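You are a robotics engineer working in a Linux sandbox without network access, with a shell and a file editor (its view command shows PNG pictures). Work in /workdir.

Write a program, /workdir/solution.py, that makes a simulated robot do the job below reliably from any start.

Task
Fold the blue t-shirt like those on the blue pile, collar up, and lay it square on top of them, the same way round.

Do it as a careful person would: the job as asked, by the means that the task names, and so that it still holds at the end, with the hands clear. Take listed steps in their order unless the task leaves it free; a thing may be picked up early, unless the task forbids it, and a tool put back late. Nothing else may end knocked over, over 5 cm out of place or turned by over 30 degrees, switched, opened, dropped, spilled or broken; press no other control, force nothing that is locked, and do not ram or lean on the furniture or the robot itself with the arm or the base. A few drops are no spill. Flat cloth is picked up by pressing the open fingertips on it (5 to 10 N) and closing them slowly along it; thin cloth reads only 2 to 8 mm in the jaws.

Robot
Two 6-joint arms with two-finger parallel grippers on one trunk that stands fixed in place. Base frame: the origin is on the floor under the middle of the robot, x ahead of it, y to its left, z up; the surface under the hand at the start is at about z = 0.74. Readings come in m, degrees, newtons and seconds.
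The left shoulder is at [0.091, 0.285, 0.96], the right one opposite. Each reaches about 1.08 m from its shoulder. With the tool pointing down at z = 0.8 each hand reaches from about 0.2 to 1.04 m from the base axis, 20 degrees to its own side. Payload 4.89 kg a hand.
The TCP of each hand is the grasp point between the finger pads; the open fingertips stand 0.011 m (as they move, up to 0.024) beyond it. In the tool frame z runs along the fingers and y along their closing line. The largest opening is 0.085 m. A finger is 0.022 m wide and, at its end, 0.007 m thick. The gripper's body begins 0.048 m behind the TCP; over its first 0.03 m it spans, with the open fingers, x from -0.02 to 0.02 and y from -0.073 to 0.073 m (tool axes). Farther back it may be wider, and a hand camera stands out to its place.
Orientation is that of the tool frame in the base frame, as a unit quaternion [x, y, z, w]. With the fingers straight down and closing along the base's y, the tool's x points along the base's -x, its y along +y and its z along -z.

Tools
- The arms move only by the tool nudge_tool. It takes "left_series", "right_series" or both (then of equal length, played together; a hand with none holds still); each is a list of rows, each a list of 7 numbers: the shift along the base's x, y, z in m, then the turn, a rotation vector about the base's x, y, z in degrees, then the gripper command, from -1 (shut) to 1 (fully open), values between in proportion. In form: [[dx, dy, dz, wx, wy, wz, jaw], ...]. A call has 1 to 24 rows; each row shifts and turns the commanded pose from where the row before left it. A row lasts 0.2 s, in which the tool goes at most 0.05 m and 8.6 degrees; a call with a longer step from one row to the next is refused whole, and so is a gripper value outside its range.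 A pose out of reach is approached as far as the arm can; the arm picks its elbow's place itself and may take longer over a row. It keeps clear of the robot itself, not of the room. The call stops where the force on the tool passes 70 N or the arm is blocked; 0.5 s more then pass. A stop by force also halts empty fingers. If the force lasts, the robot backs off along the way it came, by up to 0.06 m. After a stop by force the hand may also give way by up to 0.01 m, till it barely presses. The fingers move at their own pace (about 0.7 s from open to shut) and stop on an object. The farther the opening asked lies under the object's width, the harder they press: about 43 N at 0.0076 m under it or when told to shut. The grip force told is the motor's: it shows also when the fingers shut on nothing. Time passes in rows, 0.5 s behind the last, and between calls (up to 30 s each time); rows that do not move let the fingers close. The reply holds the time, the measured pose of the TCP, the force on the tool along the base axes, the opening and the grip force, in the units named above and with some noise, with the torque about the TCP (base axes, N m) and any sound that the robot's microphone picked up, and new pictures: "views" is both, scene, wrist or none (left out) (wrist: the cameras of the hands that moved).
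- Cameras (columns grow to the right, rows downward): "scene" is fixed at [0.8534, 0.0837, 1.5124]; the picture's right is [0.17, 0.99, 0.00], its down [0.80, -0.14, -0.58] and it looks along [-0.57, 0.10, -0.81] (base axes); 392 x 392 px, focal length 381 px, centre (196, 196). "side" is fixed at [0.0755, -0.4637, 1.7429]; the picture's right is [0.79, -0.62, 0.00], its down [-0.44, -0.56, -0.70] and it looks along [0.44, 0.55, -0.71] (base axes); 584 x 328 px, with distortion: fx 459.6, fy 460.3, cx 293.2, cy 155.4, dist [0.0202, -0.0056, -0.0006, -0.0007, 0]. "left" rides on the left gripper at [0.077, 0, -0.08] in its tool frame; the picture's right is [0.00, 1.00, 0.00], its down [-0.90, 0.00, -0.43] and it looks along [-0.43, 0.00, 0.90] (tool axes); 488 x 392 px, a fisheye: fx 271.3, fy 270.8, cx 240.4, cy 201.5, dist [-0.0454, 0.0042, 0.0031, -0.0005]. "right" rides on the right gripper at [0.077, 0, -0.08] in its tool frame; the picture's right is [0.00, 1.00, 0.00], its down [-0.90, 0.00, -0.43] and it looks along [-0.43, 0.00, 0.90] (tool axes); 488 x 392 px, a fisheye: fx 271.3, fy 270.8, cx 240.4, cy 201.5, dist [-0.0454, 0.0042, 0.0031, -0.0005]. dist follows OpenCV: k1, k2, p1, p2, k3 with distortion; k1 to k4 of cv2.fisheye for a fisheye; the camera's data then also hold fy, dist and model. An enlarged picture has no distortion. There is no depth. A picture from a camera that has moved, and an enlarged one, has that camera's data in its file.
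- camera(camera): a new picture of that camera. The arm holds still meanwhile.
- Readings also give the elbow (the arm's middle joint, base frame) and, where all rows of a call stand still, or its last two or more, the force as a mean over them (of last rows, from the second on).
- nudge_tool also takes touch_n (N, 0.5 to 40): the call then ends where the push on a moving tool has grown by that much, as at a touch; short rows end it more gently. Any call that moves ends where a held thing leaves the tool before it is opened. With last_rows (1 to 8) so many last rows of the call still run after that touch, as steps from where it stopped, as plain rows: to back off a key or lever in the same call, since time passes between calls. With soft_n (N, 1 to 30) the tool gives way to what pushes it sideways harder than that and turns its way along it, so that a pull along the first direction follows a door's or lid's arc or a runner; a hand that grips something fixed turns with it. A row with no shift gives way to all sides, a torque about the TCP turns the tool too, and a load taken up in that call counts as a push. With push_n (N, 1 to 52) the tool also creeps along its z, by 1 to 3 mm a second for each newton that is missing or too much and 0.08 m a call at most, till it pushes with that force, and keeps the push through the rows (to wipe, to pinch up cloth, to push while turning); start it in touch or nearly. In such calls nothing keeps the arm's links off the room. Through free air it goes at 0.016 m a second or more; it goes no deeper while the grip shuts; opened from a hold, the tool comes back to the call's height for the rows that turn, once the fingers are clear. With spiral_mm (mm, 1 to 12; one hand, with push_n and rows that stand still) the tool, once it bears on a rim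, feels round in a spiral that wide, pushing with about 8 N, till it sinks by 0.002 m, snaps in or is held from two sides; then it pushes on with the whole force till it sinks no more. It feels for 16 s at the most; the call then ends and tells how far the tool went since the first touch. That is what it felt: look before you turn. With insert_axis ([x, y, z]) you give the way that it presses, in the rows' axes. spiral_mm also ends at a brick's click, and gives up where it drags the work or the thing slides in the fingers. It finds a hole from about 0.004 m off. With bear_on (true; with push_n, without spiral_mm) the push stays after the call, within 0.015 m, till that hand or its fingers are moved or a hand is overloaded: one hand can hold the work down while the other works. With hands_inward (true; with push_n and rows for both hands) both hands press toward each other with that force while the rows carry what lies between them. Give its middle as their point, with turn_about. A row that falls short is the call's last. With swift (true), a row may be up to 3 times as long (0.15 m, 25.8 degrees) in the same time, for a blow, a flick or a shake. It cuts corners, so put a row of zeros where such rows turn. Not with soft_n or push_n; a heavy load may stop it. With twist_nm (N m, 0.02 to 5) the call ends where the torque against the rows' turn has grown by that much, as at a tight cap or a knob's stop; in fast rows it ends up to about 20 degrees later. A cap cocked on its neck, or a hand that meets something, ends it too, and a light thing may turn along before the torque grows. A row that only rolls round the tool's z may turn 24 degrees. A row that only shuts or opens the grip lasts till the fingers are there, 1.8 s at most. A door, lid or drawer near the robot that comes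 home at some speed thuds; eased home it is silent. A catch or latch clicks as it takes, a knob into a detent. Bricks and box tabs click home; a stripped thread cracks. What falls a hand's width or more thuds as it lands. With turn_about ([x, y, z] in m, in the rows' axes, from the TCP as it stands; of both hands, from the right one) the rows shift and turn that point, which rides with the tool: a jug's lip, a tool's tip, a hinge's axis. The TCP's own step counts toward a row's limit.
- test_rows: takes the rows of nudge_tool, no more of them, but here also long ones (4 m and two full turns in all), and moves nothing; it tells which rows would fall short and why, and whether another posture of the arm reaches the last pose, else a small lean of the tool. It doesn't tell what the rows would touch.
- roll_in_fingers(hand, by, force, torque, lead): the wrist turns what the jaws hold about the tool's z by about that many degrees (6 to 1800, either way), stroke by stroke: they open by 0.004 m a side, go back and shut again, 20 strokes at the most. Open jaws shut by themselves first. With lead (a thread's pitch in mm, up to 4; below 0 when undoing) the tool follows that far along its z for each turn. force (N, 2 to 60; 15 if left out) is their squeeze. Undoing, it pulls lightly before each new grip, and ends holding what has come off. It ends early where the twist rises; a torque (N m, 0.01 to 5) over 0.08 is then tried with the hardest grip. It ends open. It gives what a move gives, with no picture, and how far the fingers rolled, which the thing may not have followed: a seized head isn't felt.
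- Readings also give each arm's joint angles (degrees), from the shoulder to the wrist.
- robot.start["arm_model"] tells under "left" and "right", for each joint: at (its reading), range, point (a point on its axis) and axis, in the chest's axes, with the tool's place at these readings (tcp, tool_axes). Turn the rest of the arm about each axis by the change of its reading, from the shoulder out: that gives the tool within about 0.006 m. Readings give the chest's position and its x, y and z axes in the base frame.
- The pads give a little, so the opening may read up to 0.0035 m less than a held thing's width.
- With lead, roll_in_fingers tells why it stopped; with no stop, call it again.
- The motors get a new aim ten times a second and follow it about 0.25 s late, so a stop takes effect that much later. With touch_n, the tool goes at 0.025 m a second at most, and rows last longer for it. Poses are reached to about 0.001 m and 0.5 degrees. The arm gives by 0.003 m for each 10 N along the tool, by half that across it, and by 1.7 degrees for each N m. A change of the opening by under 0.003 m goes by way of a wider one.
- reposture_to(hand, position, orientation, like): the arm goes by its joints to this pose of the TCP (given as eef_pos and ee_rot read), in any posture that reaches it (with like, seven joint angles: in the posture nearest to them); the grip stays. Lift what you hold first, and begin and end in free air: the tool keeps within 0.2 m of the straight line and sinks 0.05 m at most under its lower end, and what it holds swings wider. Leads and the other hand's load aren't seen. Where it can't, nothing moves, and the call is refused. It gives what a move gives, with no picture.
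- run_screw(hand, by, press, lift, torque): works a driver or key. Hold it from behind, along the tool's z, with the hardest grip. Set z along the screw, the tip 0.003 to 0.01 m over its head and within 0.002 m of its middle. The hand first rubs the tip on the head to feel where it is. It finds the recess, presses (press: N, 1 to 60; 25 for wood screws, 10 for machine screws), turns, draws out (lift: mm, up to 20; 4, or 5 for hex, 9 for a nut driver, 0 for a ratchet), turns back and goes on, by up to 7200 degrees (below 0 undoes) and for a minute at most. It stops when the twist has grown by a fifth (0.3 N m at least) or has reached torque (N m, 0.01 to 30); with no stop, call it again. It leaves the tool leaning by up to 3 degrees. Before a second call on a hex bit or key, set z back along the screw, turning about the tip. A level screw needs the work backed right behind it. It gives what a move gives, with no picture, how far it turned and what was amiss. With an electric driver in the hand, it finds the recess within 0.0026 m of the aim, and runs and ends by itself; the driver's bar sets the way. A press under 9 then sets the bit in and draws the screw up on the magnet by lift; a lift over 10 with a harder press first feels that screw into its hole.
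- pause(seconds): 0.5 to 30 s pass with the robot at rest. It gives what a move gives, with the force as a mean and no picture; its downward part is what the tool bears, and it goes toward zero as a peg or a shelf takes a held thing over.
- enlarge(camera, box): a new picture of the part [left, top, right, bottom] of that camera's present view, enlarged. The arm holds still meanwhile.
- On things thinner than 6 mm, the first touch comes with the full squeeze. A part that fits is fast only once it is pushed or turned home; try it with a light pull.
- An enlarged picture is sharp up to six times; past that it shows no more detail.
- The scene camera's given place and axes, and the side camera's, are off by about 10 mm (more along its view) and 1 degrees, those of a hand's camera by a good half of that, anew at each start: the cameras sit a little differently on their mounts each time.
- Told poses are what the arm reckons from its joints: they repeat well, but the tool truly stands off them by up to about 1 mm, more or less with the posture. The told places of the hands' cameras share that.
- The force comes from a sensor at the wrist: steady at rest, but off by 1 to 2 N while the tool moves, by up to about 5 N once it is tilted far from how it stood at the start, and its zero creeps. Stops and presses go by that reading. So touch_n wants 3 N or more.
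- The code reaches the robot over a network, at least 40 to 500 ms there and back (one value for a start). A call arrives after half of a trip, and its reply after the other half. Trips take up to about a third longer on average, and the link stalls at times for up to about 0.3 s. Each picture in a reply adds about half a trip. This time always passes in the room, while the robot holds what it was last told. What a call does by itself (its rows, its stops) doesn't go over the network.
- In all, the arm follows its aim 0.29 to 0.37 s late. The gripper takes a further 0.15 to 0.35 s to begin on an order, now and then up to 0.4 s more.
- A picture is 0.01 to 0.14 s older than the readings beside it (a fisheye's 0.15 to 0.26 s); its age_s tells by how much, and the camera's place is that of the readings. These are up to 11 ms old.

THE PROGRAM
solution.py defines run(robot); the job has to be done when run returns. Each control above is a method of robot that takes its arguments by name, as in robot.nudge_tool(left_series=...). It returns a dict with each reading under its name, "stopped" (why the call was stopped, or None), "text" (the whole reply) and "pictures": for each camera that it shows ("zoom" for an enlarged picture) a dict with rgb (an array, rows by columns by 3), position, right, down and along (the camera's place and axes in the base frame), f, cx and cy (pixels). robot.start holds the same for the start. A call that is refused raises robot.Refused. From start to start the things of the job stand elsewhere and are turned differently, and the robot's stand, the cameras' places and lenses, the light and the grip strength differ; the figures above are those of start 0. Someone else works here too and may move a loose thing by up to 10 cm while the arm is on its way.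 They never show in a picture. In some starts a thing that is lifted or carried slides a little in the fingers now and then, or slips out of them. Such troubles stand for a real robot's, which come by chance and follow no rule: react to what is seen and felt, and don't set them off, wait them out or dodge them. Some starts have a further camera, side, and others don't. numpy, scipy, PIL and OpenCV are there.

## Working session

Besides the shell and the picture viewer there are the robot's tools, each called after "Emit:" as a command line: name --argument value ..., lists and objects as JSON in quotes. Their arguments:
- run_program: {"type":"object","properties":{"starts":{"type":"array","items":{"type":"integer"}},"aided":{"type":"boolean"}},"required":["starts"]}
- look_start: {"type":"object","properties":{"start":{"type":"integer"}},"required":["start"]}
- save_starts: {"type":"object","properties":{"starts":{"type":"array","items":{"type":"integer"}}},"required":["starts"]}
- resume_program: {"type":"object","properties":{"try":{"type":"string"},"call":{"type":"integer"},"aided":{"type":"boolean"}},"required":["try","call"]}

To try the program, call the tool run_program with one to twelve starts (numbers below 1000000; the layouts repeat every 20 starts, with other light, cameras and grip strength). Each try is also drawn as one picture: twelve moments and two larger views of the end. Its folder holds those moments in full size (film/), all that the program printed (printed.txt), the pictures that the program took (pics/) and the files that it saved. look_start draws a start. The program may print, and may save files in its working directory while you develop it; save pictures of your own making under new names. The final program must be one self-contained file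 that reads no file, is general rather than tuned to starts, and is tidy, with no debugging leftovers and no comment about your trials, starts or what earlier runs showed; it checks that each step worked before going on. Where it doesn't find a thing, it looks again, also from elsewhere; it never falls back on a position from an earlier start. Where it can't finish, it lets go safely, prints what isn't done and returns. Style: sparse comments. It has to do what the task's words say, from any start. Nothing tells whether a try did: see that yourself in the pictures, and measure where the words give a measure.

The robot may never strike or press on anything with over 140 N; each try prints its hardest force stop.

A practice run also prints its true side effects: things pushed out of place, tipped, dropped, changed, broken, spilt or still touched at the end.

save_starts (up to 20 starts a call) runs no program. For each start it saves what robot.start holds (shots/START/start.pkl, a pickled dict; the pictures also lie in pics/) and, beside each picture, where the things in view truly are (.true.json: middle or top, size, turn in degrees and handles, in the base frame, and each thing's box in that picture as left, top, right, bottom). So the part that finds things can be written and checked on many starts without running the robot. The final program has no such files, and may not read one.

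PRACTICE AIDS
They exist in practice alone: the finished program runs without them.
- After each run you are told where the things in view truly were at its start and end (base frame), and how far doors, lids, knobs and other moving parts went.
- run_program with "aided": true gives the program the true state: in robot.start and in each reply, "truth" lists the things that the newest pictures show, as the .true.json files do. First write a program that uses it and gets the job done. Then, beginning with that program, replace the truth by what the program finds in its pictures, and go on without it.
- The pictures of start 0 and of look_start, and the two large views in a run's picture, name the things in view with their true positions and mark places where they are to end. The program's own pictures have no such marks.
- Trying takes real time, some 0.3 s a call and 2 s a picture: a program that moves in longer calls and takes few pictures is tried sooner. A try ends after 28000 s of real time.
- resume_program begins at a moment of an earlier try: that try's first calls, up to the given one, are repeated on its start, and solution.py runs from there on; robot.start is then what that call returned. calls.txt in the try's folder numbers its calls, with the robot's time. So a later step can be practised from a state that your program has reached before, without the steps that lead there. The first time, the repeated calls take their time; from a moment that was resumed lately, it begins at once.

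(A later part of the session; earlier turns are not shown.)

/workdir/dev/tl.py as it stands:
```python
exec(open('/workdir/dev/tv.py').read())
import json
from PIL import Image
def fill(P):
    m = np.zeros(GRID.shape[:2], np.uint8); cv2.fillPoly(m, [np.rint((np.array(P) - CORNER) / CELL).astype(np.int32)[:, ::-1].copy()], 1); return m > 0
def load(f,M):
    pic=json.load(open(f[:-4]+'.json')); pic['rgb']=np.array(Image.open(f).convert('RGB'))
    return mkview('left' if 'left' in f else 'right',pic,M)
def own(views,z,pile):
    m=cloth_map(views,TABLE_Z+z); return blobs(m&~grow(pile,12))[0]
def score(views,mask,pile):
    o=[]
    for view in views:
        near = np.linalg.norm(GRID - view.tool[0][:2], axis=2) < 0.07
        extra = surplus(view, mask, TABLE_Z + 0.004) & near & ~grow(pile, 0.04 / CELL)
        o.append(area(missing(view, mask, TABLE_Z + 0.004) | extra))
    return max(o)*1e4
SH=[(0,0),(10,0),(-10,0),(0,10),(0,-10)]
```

```bash
cd /workdir; cat src/b_vision.py; cat dev/mk.sh dev/dbg.py dev/e20.py
```

```text
# ---------------------------------------------------------------- seeing

CELL = 0.002
CORNER = np.array([0.08, -0.50])
GRID = np.stack(np.meshgrid(np.arange(540), np.arange(680), indexing="ij"), -1) * CELL + CORNER


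def disc(radius):
    size = 2 * int(round(radius)) + 1
    return cv2.getStructuringElement(cv2.MORPH_ELLIPSE, (size, size))


def grow(mask, radius):
    return cv2.dilate(mask.astype(np.uint8), disc(radius)) > 0


def shrink(mask, radius):
    return cv2.erode(mask.astype(np.uint8), disc(radius)) > 0


def blobs(mask):
    labels, count = ndimage.label(mask)
    sizes = np.bincount(labels.ravel())[1:]
    return [labels == k + 1 for k in np.argsort(-sizes)[:6]]


def area(mask):
    return mask.sum() * CELL ** 2


def outline(mask):
    contours, _ = cv2.findContours(mask.astype(np.uint8), cv2.RETR_EXTERNAL, cv2.CHAIN_APPROX_NONE)
    return max(contours, key=len)[:, 0, ::-1] * CELL + CORNER


def lookup(grid, xy):
    index = np.rint((np.asarray(xy) - CORNER) / CELL).astype(int)
    index = np.clip(index, 0, np.array(grid.shape) - 1)
    return grid[index[..., 0], index[..., 1]]


class View:
    """A fisheye picture, sorted into blue cloth, its yellow print and the table."""

    def __init__(self, hand, pic, tool, mounts):
        self.hand, self.pic, self.tool, self.mounts = hand, pic, tool, mounts
        rgb = cv2.GaussianBlur(np.asarray(pic["rgb"], np.float32), (0, 0), 0.8)
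        tint = np.log((rgb[..., 2] + 4) / (rgb[..., 0] + 4))
        green = np.log((rgb[..., 1] + 4) / (rgb[..., 0] + 4))
        wood = (tint < -0.08) & (tint > -0.55) & (green > -0.3) & (rgb[..., 0] > 50)
        level, dark = -0.25, 50
        if wood.sum() > 2000:
            counts, edges = np.histogram(tint[wood], 47, (-0.55, -0.08))
            level = edges[ndimage.gaussian_filter1d(counts.astype(float), 2).argmax()] + 0.005
            dark = 0.42 * np.median(rgb[wood, 0])
        self.tint = tint - level
        self.blue = grow(shrink((self.tint > 0.8) & (rgb[..., 2] > 24), 1), 1)
        self.table = grow(shrink((abs(self.tint) < 0.16) & (rgb[..., 0] > dark), 2), 2)
        self.yellow = grow(shrink((self.tint < -0.25) & (green > -0.3) & (rgb[..., 0] > 60), 1), 1)
        self.cloth = (self.tint > 0.52) & grow(self.blue, 2) | grow(self.yellow, 5)

    def camera(self, mount=None):
        mount = self.mounts[self.hand] if mount is None else mount
        axes = np.array([self.pic[k] for k in ("right", "down", "along")], float).T
        return self.pic["position"] + axes @ mount[3:], axes @ Rot.from_rotvec(mount[:3]).as_matrix()

    def distort(self, theta):
        return 1 + theta ** 2 * np.polyval(np.asarray(self.pic["dist"])[3::-1], theta ** 2)

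    def project(self, points, mount=None):
        position, axes = self.camera(mount)
        p = (points - position) @ axes
        r = np.hypot(p[..., 0], p[..., 1]) + 1e-9
        theta = np.minimum(np.arctan2(r, p[..., 2]), 1.5)
        scale = (theta * self.distort(theta) / r)[..., None]
        return p[..., :2] * scale * [self.pic["f"], self.pic["fy"]] + [self.pic["cx"] - 0.5, self.pic["cy"] - 0.5]

    def rays(self, pixels):
        q = (pixels + 0.5 - [self.pic["cx"], self.pic["cy"]]) / [self.pic["f"], self.pic["fy"]]
        r = theta = np.linalg.norm(q, axis=1) + 1e-9
        for _ in range(6):
            theta = r / self.distort(theta)
        return np.column_stack([q * (np.sin(theta) / r)[:, None], np.cos(theta)])

    def land(self, rays, z, mount=None):
        position, axes = self.camera(mount)
        d = rays @ axes.T
        return position[:2] + d[:, :2] * ((z - position[2]) / np.minimum(d[:, 2], -1e-3))[:, None]

    def sample(self, image, xy, z):
        uv = self.project(np.dstack([xy, np.full(xy.shape[:2], z)])).astype(np.float32)
        return cv2.remap(image.astype(np.float32), uv[..., 0], uv[..., 1], cv2.INTER_LINEAR)

    def votes(self, z):
        """Seen from above: 1 for cloth, -1 for bare table, 0 where neither shows."""
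        bare = grow(self.table, 2) & ~self.cloth
        return self.sample(self.cloth.astype(np.float32) - bare, GRID, z)

    def edge_rays(self):
        """Rays to the places where cloth meets the table."""
        fine = cv2.resize(self.tint.astype(np.float32), None, fx=3, fy=3, interpolation=cv2.INTER_LINEAR)
        contours, _ = cv2.findContours((fine > 0.52).astype(np.uint8), cv2.RETR_LIST, cv2.CHAIN_APPROX_NONE)
        points = np.vstack([np.zeros((0, 2), int)] + [c[::3, 0] for c in contours if len(c) > 90])
        good = grow(self.blue, 3) & grow(self.table, 4)
        good[:4] = good[-4:] = good[:, :4] = good[:, -4:] = False
        points = points[good[points[:, 1] // 3, points[:, 0] // 3]]
        return self.rays((points + 0.5) / 3 - 0.5)


def cloth_map(views, z):
    votes = sum(view.votes(z) for view in views)
    return ndimage.binary_fill_holes(grow(shrink(votes > 0.01, 1), 1))


def missing(view, mask, z):
    """Where the view shows bare table well inside the mask."""
    return shrink(mask, 0.008 / CELL) & grow(shrink(view.votes(z) < -0.5, 3), 3)


def surplus(view, mask, z):
    """Where the view shows cloth well outside the mask."""
    return ~grow(mask, 0.012 / CELL) & (view.votes(z) > 0.5)


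def split_pile(mask):
    """The largest piece of cloth and the rest, parted also where they touch."""
    cores = blobs(shrink(mask, 0.05 / CELL))
    if len(cores) < 2:
        return None, None
    distance = [ndimage.distance_transform_edt(~core) * CELL for core in cores[:2]]
    pile = mask & (distance[1] < 0.075) & (distance[1] < distance[0])
    return blobs(mask & ~pile)[0], blobs(pile)[0]


def finger_misfit(views):
    """Finds the open fingertips in one camera; returns their miss in pixels as a function of its mount."""
    w, y, z = 0.011, 0.043, 0.0093
    edges = [([w, y + 0.003, z], [w, y + 0.006, z]), ([-w, y, z - 0.008], [-w, y, z - 0.028]),
             ([w, y + FINGER, z - 0.002], [w, y + FINGER, z - 0.008]), ([0.008, y, z], [-0.006, y, z])]
    view, (tcp, rot) = views[0], views[0].tool
    image = np.log(np.max([np.max(v.pic["rgb"], axis=2) for v in views], axis=0).astype(np.float32) + 60)
    points, normals = [], []
    for side in (1, -1):
        inside = view.project(tcp + rot.apply([0, side * (y + 0.003), 0]), np.zeros(6))
        for ends in edges:
            line = tcp + rot.apply(np.linspace(*ends, 5) * [1, side, 1])
            pixels = view.project(line, np.zeros(6))
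            normal = unit(heading(pixels[-1] - pixels[0]) + 90)
            points.append(line)
            normals.append([normal * np.sign(normal @ (pixels[2] - inside))] * 5)
    points, normals = np.vstack(points), np.vstack(normals)

    def contrast(pixels, reach):
        ahead, behind = (np.moveaxis((pixels + s * reach * normals)[..., ::-1], -1, 0) for s in (1, -1))
        return ndimage.map_coordinates(image, ahead, order=1) - ndimage.map_coordinates(image, behind, order=1)

    shifts = np.mgrid[-18:19, -18:19, -18:19].reshape(3, -1, 1).transpose(1, 2, 0) * 0.001
    trials = view.project(points + shifts, np.zeros(6))
    pixels = trials[np.clip(contrast(trials, 2.5), -0.3, 0.4).sum(1).argmax()]
    steps = np.linspace(-3.5, 3.5, 29)
    rise = np.maximum(contrast(pixels + steps[:, None, None] * normals, 1), 1e-3) ** 4
    pixels = pixels + (steps @ rise / rise.sum(0))[:, None] * normals
    return lambda mount: ((view.project(points, mount) - pixels) * normals).sum(1)


def calibrate(views, region, z):
    """Fits the cameras' mounts to their fingertips and so that a flat outline is the same in all views."""
    mounts = views[0].mounts
    rays = [view.edge_rays() for view in views]
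    rays = [r[lookup(region, view.land(r, z))] for view, r in zip(views, rays)]
    used = [(view, r) for view, r in zip(views, rays) if len(r) > 100]
    if {view.hand for view, _ in used} != set(HANDS):
        return np.inf
    fingers = [finger_misfit([view for view in views if view.hand == hand]) for hand in HANDS]
    spread = np.tile([0.012] * 3 + [0.006] * 3, 2)

    def landed(x):
        x = dict(zip(HANDS, (x * spread).reshape(2, 6)))
        return [view.land(r, z, x[view.hand]) for view, r in used]

    def misses(x, pairs):
        p = landed(x)
        return np.concatenate([((p[i][a] - p[j][b]) * n).sum(1) for i, j, a, b, n in pairs])

    def costs(x, pairs):
        tips = [misfit(mount) for misfit, mount in zip(fingers, (x * spread).reshape(2, 6))]
        return np.concatenate([misses(x, pairs) / 0.002, *tips, x * 0.7])

    x = np.zeros(12)
    for gate in (0.03, 0.015, 0.008, 0.005):
        points, pairs = landed(x), []
        for j, target in enumerate(points):
            tree = cKDTree(target)
            near = target[tree.query(target, 9)[1]]
            near -= near.mean(1, keepdims=True)
            normals = np.linalg.eigh(near.transpose(0, 2, 1) @ near)[1][..., 0]
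            for i in range(j):
                a = np.arange(0, len(points[i]), 4)
                gap, b = tree.query(points[i][a])
                pairs.append((i, j, a[gap < gate], b[gap < gate], normals[b[gap < gate]]))
        x = least_squares(costs, x, args=(pairs,), loss="soft_l1", max_nfev=15).x
    mounts.update(zip(HANDS, (x * spread).reshape(2, 6)))
    points = landed(x)
    gaps = [cKDTree(np.vstack(points[:i] + points[i + 1:])).query(p)[0] for i, p in enumerate(points)]
    return max(np.percentile(gap, 70) for gap in gaps)


def table_limits(views):
    """How far the table goes ahead and to the left; walls may stand beyond."""
    seen = sum(view.sample(view.table | view.cloth, GRID, TABLE_Z) for view in views)
    top = blobs(shrink(seen > 0.5, 4))[0]
    ends = [np.where(top, GRID[..., k], -1).max(axis=k) for k in (0, 1)]
    return np.array([np.percentile(e[e > -1], 70) for e in ends]) + 4 * CELL


def surface_height(views, region):
    """The level at which the print on a piece of cloth agrees between the views."""
    xy = GRID[region][None, ::2]
    levels = np.arange(TABLE_Z, TABLE_Z + 0.13, 0.002)
    scores = []
    for z in levels:
        prints = np.array([view.sample(view.yellow, xy, z) for view in views])
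        plain = np.array([view.sample(view.blue, xy, z) for view in views])
        same = (prints.sum(0) ** 2 - (prints ** 2).sum(0)).sum()
        scores.append(same / (same + 4 * (prints.sum(0) * plain.sum(0)).sum() + prints.sum() + 1))
    return levels[np.argmax(scores)] if max(scores) > 0.25 else None


class Box:
    """The rectangle that best matches an outline; its frame sits in the middle."""

    def __init__(self, mask, yaw):
        self.mask, self.points = mask, outline(mask)
        centre, _, angle = cv2.minAreaRect(self.points.astype(np.float32))
        self.frame = Frame(centre, yaw + wrap(angle - yaw, 90))
        for _ in range(3):
            uv = self.frame.local(self.points)
            self.length, self.width = np.ptp(uv, axis=0)
            left, right = self.edge(1), self.edge(-1)
            ends = [np.percentile(uv[s * uv[:, 0] > 0.4 * self.length, 0], 50 + 25 * s) for s in (-1, 1)]
            self.length, self.width = ends[1] - ends[0], left[1] - right[1]
            self.taper = (left[0] - right[0]) * self.length
            slope, middle = (left + right) / 2
            self.frame = Frame(self.frame.world([np.mean(ends), middle]), self.frame.yaw + heading([1, slope]))
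        self.fill = area(mask) / (self.length * self.width)
        self.overhang = (abs(self.frame.local(self.points)) - [self.length / 2, self.width / 2]).max()

    def edge(self, side):
        u, v = self.frame.local(self.points).T
        on = (abs(u) < 0.36 * self.length) & (side * v > 0)
        return np.polyfit(u[on], v[on], 1)

    def collar_yaw(self):
        """The direction of the side that is least straight."""
        def waviness(yaw):
            u, v = Frame(self.frame.origin, yaw).local(self.points).T
            on = (u > 0) & (abs(v) < 0.38 * self.width)
            return np.std(u[on] - np.polyval(np.polyfit(v[on], u[on], 2), v[on]))

        return max(self.frame.yaw + 90 * np.arange(-1, 3), key=waviness)


class Shirt:
    """The outline of the open shirt; its frame sits in the middle of the hem."""

    def __init__(self, mask):
        self.mask, points = mask, outline(mask)
        centre = GRID[mask].mean(0)
        tree = cKDTree(points)

        def asymmetry(yaw):
            frame = Frame(centre, yaw)
            return tree.query(frame.world(frame.local(points[::4]) * [1, -1]))[0].mean()

        yaw = min(np.arange(-90, 90, 2.0), key=asymmetry)
        yaw = min(yaw + np.arange(-2, 2, 0.1), key=asymmetry)
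        self.asymmetry = asymmetry(yaw)
        u, v = Frame(centre, yaw).local(points).T
        if u[abs(v).argmax()] < 0:
            yaw, u, v = wrap(yaw + 180), -u, -v
        hem = np.median(u[u < u.min() + 0.012]) - CELL
        self.frame = Frame(centre + hem * unit(yaw), yaw)
        self.shape = self.frame.local(points)
        self.length = self.shape[:, 0].max() + CELL

    def shoulder(self, v):
        """How far the shoulder lies below the collar's tips at that distance from the middle."""
        return self.length - self.shape[abs(abs(self.shape[:, 1]) - v) < 0.004, 0].max()

    def corners(self, side):
        """The outermost points of the cloth on that side, at the sleeve and at the hem; v counts outward."""
        uv = self.frame.local(outline(self.mask)) * [1, side]
        u = np.interp(uv[:, 0], [uv[:, 0].min(), uv[:, 0].max()], [0, 1])
        top, bottom = uv[u > 0.65], uv[u < 0.3]
        return top[(top @ [0.25, 1]).argmax()], bottom[(bottom @ [-0.7, 1]).argmax()] + [-CELL, CELL]

    def follow(self, mask, side):
        """Moves the frame to where the shirt now lies, going by the side that was left alone."""
        own = self.frame.local(outline(self.mask))
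        own = own[side * own[:, 1] > 0]
        points = outline(mask)
        tree, fits = cKDTree(points), []
        uv = self.frame.local(points)
        moved = [(uv[:, 0].min() + uv[:, 0].max() - self.length) / 2,
                 side * ((side * uv[:, 1]).max() - (side * own[:, 1]).max())]
        for frame in (self.frame, Frame(self.frame.world(moved), self.frame.yaw)):
            for _ in range(60):
                gap, index = tree.query(frame.world(own))
                keep = gap < max(0.008, 2.5 * np.percentile(gap, 75))
                a, b = own[keep], points[index[keep]]
                m = (a - a.mean(0)).T @ (b - b.mean(0))
                yaw = heading([m[0, 0] + m[1, 1], m[0, 1] - m[1, 0]])
                frame = Frame(b.mean(0) - Frame([0, 0], yaw).world(a.mean(0)), yaw)
            fits.append((np.percentile(gap, 85), frame))
        self.mask, self.frame = mask, min(fits, key=lambda fit: fit[0])[1]
#!/bin/bash
cd /workdir; cat src/*.py dev/dbg.py > solution.py
[ -n "$2" ] && echo "STATE = $(cat $2)" >> solution.py
cat dev/$1.py >> solution.py; python3 -m py_compile solution.py

import time, pickle
T0 = time.time()
def LOG(*a):
    with open("log.txt", "a") as f: print(*a, file=f)
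_send = Arms.send
def send(self, rows, **o):
    try: _send(self, rows, **o)
    finally:
        l = self.state
        LOG(f"[{l['time']:.1f}|{time.time()-T0:.0f}] n{len(next(iter(rows.values())))}{'P' if 'push_n' in o else ''}", *[f"{h[0]}:{np.round(self.pose(h)[:3],3).tolist()}{np.round(self.pose(h)[3:6]).astype(int).tolist()} F{l[h+'_wrist_force'][1:]} g{l[h+'_finger_gap']*1000:.1f}/{l[h+'_grip_force']:.0f}" for h in rows], l["stopped"] or "",
            *[x for x in l["text"].split("\n") if not x.startswith(("left_", "right_", "chest", "time", "left joints", "right joints", "truth"))])
Arms.send = send
def R3(x): return np.round(np.array(x, float), 3).tolist()
def show(b): return f"c{R3(b.frame.origin)} yaw{b.frame.yaw:.1f} L{b.length:.3f} W{b.width:.3f} taper{b.taper:.3f} fill{b.fill:.2f} over{b.overhang:.3f}"
CAMS = {}
def zoom(job, P, size=0.2, cam="scene"):
    if cam not in CAMS: CAMS[cam] = (job.robot.start.get("pictures") or {}).get(cam) or job.robot.camera(camera=cam)["pictures"][cam]
    p = CAMS[cam]; d = np.array(P) - p["position"]; H, W = p["rgb"].shape[:2]
    u, v = p["cx"] + p["f"] * (d @ p["right"]) / (d @ p["along"]), p["cy"] + p["f"] * (d @ p["down"]) / (d @ p["along"])
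    r = min(max(size / 2 * p["f"] / np.linalg.norm(d), 20), H / 2 - 1)
    u = np.clip(u, r, W - r); v = np.clip(v, r, H - r)
    return job.robot.enlarge(camera=cam, box=[int(u - r), int(v - r), int(u + r), int(v + r)])
def look(self, hands=HANDS):
    out = []; seen = set()
    for hand in hands:
        r = self.robot.camera(camera=hand)
        for t in r.get("truth") or []:
            if t["name"] == "blue t-shirt" and not seen: seen.add(1); LOG("   TRUTH", {k: v for k, v in t.items() if k not in ("name", "box", "centre")})
        out.append(View(hand, r["pictures"][hand], self.arms.tool(hand), self.mounts))
    return out
Job.look = look
def dump(job, name):
    import json
    s = job.shirt; p = job.pile
    json.dump(dict(mounts={h: m.tolist() for h, m in job.mounts.items()}, limits=job.arms.limits.tolist(), top=float(job.pile_top), shape=np.round(s.shape, 4).tolist(), frame=[*s.frame.origin, s.frame.yaw], pile=np.round(p.points, 4).tolist(), gap=job.arms.gap, t=job.arms.state["time"]), open(name + ".json", "w"))
    LOG("DUMP", name, job.arms.state["time"])
def restore(robot, d):
    job = Job(robot)
    if "left_eef_pos" not in robot.start: job.arms.state = robot.pause(seconds=0.5)
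    def fill(P):
        m = np.zeros(GRID.shape[:2], np.uint8); cv2.fillPoly(m, [np.rint((np.array(P) - CORNER) / CELL).astype(np.int32)[:, ::-1].copy()], 1); return m > 0
    job.mounts.update({h: np.array(m) for h, m in d["mounts"].items()}); job.arms.limits = np.array(d["limits"]); job.pile_top = d["top"]; job.arms.gap = d["gap"]
    job.shirt = Shirt(fill(Frame(d["frame"][:2], d["frame"][2]).world(d["shape"]))); job.pile = Box(fill(d["pile"]), 0)
    return job
WATCH = []
_follow = Arms.follow
def follow(self, paths, *a, **o):
    _follow(self, paths, *a, **o)
    for w in WATCH: w()
Arms.follow = follow
def eye(job, cams=("left", "right"), size=0.4):
    def w():
        for c in cams:
            if c in HANDS: job.look([c])
            elif c == "scene" or "side" in job.robot.start["pictures"] or "side" in CAMS: zoom(job, job.arms.pose("left")[:3] - [0, 0, 0.03], size, c)
    return w

def after(name, f):
    orig = getattr(Job, name)
    def w(self, *a, **k):
        r = orig(self, *a, **k); f(self, r, *a); return r
    setattr(Job, name, w)
after("survey", lambda j, r: (LOG("limits", j.arms.limits, "top", j.pile_top), dump(j, "s0")))
after("find_pile", lambda j, r: LOG("pile", show(j.pile)))
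after("find_packet", lambda j, r, *a: (LOG("packet", r, show(j.packet)), dump(j, "s4" if abs(j.packet.frame.yaw) > 90 else "s3")))
after("find_shirt", lambda j, r, *a: LOG("shirt", R3(j.shirt.frame.origin), round(j.shirt.frame.yaw, 1), R3(j.shirt.corners(-1)), R3(j.shirt.corners(1))))
after("fold_side", lambda j, r, side: (side > 0 and LOG("strip", show(Box(j.shirt.mask, 0))), dump(j, "s2" if side > 0 else "s1")))
after("in_place", lambda j, r, *a: r or LOG("MOVED"))
after("pile_in_place", lambda j, r: r or LOG("MOVED PILE"))
after("lay_over", lambda j, r, *a: r or LOG("MOVED/FAILED lay_over"))
JOB = []
after("__init__", lambda j, r, *a: JOB.append(j))
_carry = Arms.carry
def carry(self, paths):
    r = _carry(self, paths)
    if len(paths) == 2 and len(paths["left"]) == 6 and paths["left"][-1][1] > 0.33 and paths["left"][-1][2] > 0.79:
        JOB[0].look(); dump(JOB[0], "s5")
    return r
Arms.carry = carry
def peek(j):
    j.arms.travel({**Arms.REST, "left": pose(j.pile.frame.origin + [0.02, -0.01], j.pile_top + 0.2, 0, (18, -12))}); j.look(["left"])
after("stack", lambda j, r: (peek(j), dump(j, "s6")))
def front(j, r):
    j.arms.travel({"left": pose(j.pile.frame.world([0.15, -0.06]), j.pile_top + 0.07, 0, (35, -25))}); j.look(["left"])
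after("inspect", front)
```

```bash
cd /workdir; ls runs | tail -15; tail -25 runs/026_start15/log.txt | cut -c1-330; cat runs/026_start15/printed.txt; echo; tail -8 runs/026_start5/log.txt | cut -c1-400; cat dev/t7.py; cat dev/off.py
```

```text
024_start8
024_start9
025_start5
026_start11
026_start12
026_start13
026_start14
026_start15
026_start16
026_start17
026_start18
026_start19
026_start2
026_start5
026_start7
[128.0|870] n3P r:[0.587, 0.109, 0.74][12, 0, 0] F[-0.2, 2.2] g85.3/0 
[129.3|883] n3 r:[0.586, 0.109, 0.799][12, 0, 0] F[0.1, -0.1] g85.3/0 
[131.6|885] n8 l:[0.606, 0.224, 0.981][0, 8, 0] F[0.3, 0.5] g85.3/0 r:[0.607, -0.007, 0.98][0, 8, 0] F[-0.1, -0.1] g85.3/0 
   TRUTH {'corners': [[0.485, 0.2, 0.744], [0.479, 0.017, 0.747], [0.694, 0.022, 0.752], [0.698, 0.2, 0.748]], 'top_z': 0.774, 'own_corners': [[0.509, 0.144, 0.748], [0.508, 0.073, 0.749], [0.559, 0.157, 0.752], [0.572, 0.069, 0.75]], 'lies_open': 0.29, 'neck': [0.474, 0.109, 0.742]}
packet True c[0.586, 0.108] yaw180.9 L0.229 W0.183 taper0.007 fill0.99 over0.008
DUMP s4 131.6
[135.1|892] n12 l:[0.361, 0.492, 0.986][0, 18, -5] F[-0.5, 0.2] g85.3/0 r:[0.45, -0.179, 1.02][0, 0, 0] F[0.2, 0.6] g85.3/0 
   TRUTH {'corners': [[0.485, 0.2, 0.744], [0.479, 0.017, 0.747], [0.694, 0.022, 0.752], [0.698, 0.2, 0.748]], 'top_z': 0.774, 'own_corners': [[0.509, 0.144, 0.748], [0.508, 0.073, 0.749], [0.559, 0.157, 0.752], [0.572, 0.069, 0.75]], 'lies_open': 0.29, 'neck': [0.474, 0.109, 0.742]}
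pile c[0.34, 0.503] yaw3.2 L0.213 W0.179 taper0.014 fill0.99 over0.007
[142.5|902] n24 l:[0.516, 0.191, 0.83][-151, -4, 6] F[-0.3, -0.1] g60.1/0 r:[0.519, 0.026, 0.831][153, -4, -7] F[0.2, 0.6] g53.6/0 
[143.4|903] n1 l:[0.516, 0.19, 0.801][-151, -4, 6] F[-0.2, 0.5] g60.1/0 r:[0.52, 0.026, 0.803][153, -4, -7] F[0.0, 0.8] g53.6/0 
   TRUTH {'corners': [[0.485, 0.2, 0.744], [0.479, 0.017, 0.747], [0.694, 0.022, 0.752], [0.698, 0.2, 0.748]], 'top_z': 0.774, 'own_corners': [[0.509, 0.144, 0.748], [0.508, 0.073, 0.749], [0.559, 0.157, 0.752], [0.572, 0.069, 0.75]], 'lies_open': 0.29, 'neck': [0.474, 0.109, 0.742]}
[144.9|915] n2 l:[0.514, 0.19, 0.748][-151, -3, 6] F[0.5, -0.1] g60.1/0 r:[0.518, 0.026, 0.748][153, -4, -7] F[-0.1, 0.9] g53.6/0 
[146.7|942] n5P l:[0.514, 0.189, 0.74][-151, -3, 6] F[1.2, 3.3] g60.3/1 r:[0.518, 0.027, 0.741][153, -4, -7] F[0.2, 2.4] g53.6/0 
[148.4|971] n5P l:[0.514, 0.189, 0.74][-151, -3, 6] F[0.5, 7.4] g60.3/1 r:[0.519, 0.027, 0.741][153, -4, -7] F[-0.5, 7.8] g54.0/1 
[150.5|1040] n7P l:[0.527, 0.168, 0.746][-151, -10, 18] F[1.4, 3.3] g7.6/30 r:[0.528, 0.047, 0.746][153, -9, -18] F[-1.1, 4.3] g6.9/23 
[156.0|1144] n24 l:[0.685, 0.188, 0.996][-83, 2, 53] F[1.0, 0.9] g7.1/28 r:[0.687, 0.054, 0.995][85, 3, -60] F[3.2, 0.6] g6.9/23 
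[161.6|1247] n24 l:[0.424, 0.395, 0.997][-25, 25, -29] F[-8.9, 0.6] g7.1/29 r:[0.428, 0.256, 0.994][31, 20, -43] F[11.3, -0.5] g6.9/23 
[164.1|1295] n9 l:[0.223, 0.553, 0.997][-25, 25, -29] F[-10.7, 0.1] g7.6/30 r:[0.231, 0.41, 0.995][31, 20, -43] F[12.9, -0.5] g6.9/23 
   TRUTH {'corners': [[0.185, 0.584, 0.892], [0.192, 0.4, 0.952], [0.244, 0.395, 1.016], [0.215, 0.587, 0.873]], 'top_z': 1.019, 'own_corners': [[0.243, 0.525, 0.982], [0.253, 0.451, 0.997], [0.204, 0.533, 0.961], [0.203, 0.458, 0.949]], 'lies_open': 0.12, 'neck': [0.268, 0.486, 0.979]}
[165.4|1324] n12 l:[0.224, 0.557, 0.948][-25, 25, -30] F[-14.1, 2.4] g7.6/30 r:[0.232, 0.41, 0.957][31, 20, -43] F[16.4, -1.6] g6.9/23  right hand out of reach, approached as far as the arm can: row 2 (row 2: the arm would meet the other arm; short by 0.01 m and 0.0 degrees)
   TRUTH {'corners': [[0.18, 0.578, 0.842], [0.187, 0.401, 0.863], [0.246, 0.394, 0.978], [0.278, 0.529, 0.934]], 'top_z': 0.981, 'own_corners': [[0.244, 0.529, 0.935], [0.254, 0.451, 0.958], [0.205, 0.531, 0.915], [0.204, 0.457, 0.909]], 'lies_open': 0.12, 'neck': [0.268, 0.488, 0.937]}
DUMP s5 165.4
[167.1|1359] n4 l:[0.224, 0.56, 0.957][-25, 25, -31] F[0.7, -0.8] g29.5/0 r:[0.233, 0.405, 0.968][31, 20, -43] F[1.9, 1.0] g29.5/0 
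[171.4|1401] n18 l:[0.5, 0.28, 1.02][0, 0, 0] F[-0.3, 0.1] g85.3/0 r:[0.45, -0.181, 1.02][0, 0, 0] F[0.4, 0.1] g84.8/0 
Stopped: an arm was blocked. Not done: lay the shirt on the pile, smooth it, see it lie square.

   TRUTH {'corners': [[0.333, 0.535, 0.812], [0.368, 0.351, 0.791], [0.549, 0.385, 0.783], [0.522, 0.567, 0.791]], 'top_z': 0.819, 'own_corners': [[0.523, 0.508, 0.797], [0.541, 0.442, 0.795], [0.444, 0.498, 0.787], [0.453, 0.422, 0.805]], 'lies_open': 0.26, 'neck': [0.531, 0.483, 0.799]}
DUMP s6 141.3
[143.3|1160] n6 l:[0.507, 0.477, 0.832][15, 0, 0] F[-0.3, 0.3] g45.6/0 r:[0.45, -0.18, 1.02][0, 0, 0] F[0.5, -0.4] g85.2/0 
[148.8|1220] n24 l:[0.508, 0.477, 0.783][16, 0, 0] F[0.2, 12.6] g55.9/3 
[154.2|1295] n24 l:[0.465, 0.466, 0.774][16, 0, 0] F[0.9, 9.9] g87.1/3 
[155.9|1317] n5 l:[0.463, 0.465, 0.805][16, 0, 0] F[-0.1, 0.4] g84.8/0 stopped in row 5 (left hand): the held thing left the tool; the commanded pose is now the measured one stopped in row 5 (left hand): the held thing left the tool; the commanded pose is now the measured one
[157.3|1323] n4 l:[0.464, 0.465, 0.815][16, 0, 0] F[-1.0, 0.4] g84.8/0 r:[0.451, -0.18, 1.03][0, 0, 0] F[0.1, -0.5] g85.2/0 
[160.0|1327] n10 l:[0.5, 0.28, 1.02][0, 0, 0] F[-0.7, 0.2] g84.8/0 r:[0.45, -0.179, 1.02][0, 0, 0] F[0.0, -0.4] g85.2/0 
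exec(open('/workdir/dev/tl.py').read())
from lay import L
class R: start={}
sh=np.array([[-.111,-.088],[.093,-.088],[.115,-.05],[.1,0],[.115,.05],[.093,.088],[-.111,.088]])
d=json.load(open('/workdir/runs/009_start0/s0.json'))
for n,l in list(L.items())[12:]:
    arms=Arms(R)
    arms.limits=np.array([l['tray'][0]+.48,.59 if l['tray'][1]<-.36 else .64 if l['tray'][1]<-.3 else .71 if n==1 else .69])
    pile=Box(fill(Frame(l['pile'],l['pyaw']).world(sh)),0)
    packet=Box(fill(Frame([.585,l['hem'][1]+.3*np.sin(np.radians(l['yaw']))],180).world(sh)),180)
    P=lambda plan:{h:[g.pose(.12),g.pose(0)]+(a+b)[::2]+lv[-2:] for h,(g,a,b,lv) in plan.items()}
    p=arms.roomiest(stack_plans(packet,pile,.782),P)
    full=arms.path_clearance({h:a+b+c for h,(g,a,b,c) in p.items()})
    s=arms.roomiest(spread_plans(pile,.782),lambda p:p)
    near=l['hem'][0]-.166*abs(np.sin(np.radians(l['yaw']))); print(round(near,3),end=' '); F=Frame([l['hem'][0]+(lambda a:a-.005 if a>.015 else -.005)(.26+.8*max(l['hem'][1]-.07,0)-near),l['hem'][1]],l['yaw']); shirt=Shirt(fill(F.world(d['shape']))); o=[]
    for side in (-1,1): o.append(arms.path_clearance(P(arms.roomiest(side_plans(shirt,side,loose_corners(shirt,side,.18)),P))))
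    q=np.array(d['shape']); q[:,1]=np.clip(q[:,1],-.09,.09); o.append(arms.path_clearance(P(arms.roomiest(hem_plans(Box(fill(F.world(q)),0),shirt.shoulder(.088)),P))))
    print(n,[p[h][2][-1][4:6].tolist() for h in p],round(1000*arms.path_clearance(P(p))),round(1000*full),round(1000*arms.path_clearance(s)),np.round(1000*np.array(o)), round(1000*arms.clearance({"left": pose(pile.frame.world([0.15, -0.06]), .87, 0, (35, -25))})),round(1000*arms.clearance({"left": pose(pile.frame.origin + [0.02, -0.01], .98, 0, (18, -12))})))
import sys,glob,re,numpy as np
sys.path.insert(0,'/workdir/dev')
from lay import L
ds=sorted(glob.glob(f'/workdir/runs/{sys.argv[1]}*'),key=lambda d:L[int(d.split('start')[1])%20]['pyaw'])
for d in ds:
    n=int(d.split('start')[1]); l=L[n%20]; a=np.radians(l['pyaw']); A=np.array([[np.cos(a),np.sin(a)],[-np.sin(a),np.cos(a)]])
    txt=open(d+'/log.txt').read()
    if 'DUMP s5' not in txt: print(n,'-'); continue
    out=[]
    for part in (txt[:txt.rindex('DUMP s5')],txt):
        t=eval(re.findall(r'TRUTH (.*)',part)[-1]); c=(np.array(t['corners'])[:,:2]-l['pile'])@A.T*1000; nk=(np.array(t['neck'])[:2]-l['pile'])@A.T*1000
        c=c[np.argsort(2*(c[:,0]>0)+(c[:,1]>0))]
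        out.append('nose u%4.0f,%4.0f v%4.0f w%3.0f | top u%4.0f,%4.0f v%4.0f w%3.0f | neck %3.0f,%3.0f z%3.0f'%(*c[:2,0],c[:2,1].mean(),np.ptp(c[:2,1]),*c[2:,0],c[2:,1].mean(),np.ptp(c[2:,1]),*nk,t['top_z']*1000-782))
    ln=re.findall(r'l:\[.*?\]\[-?\d+, (.*?)\].*r:\[.*?\]\[-?\d+, (.*?)\]',txt[:txt.rindex('DUMP s5')])[-1]
    print('%3d yaw%3d L%-9s R%-8s'%(n,l['pyaw'],*ln),out[0],'  ==> ',out[1])
```

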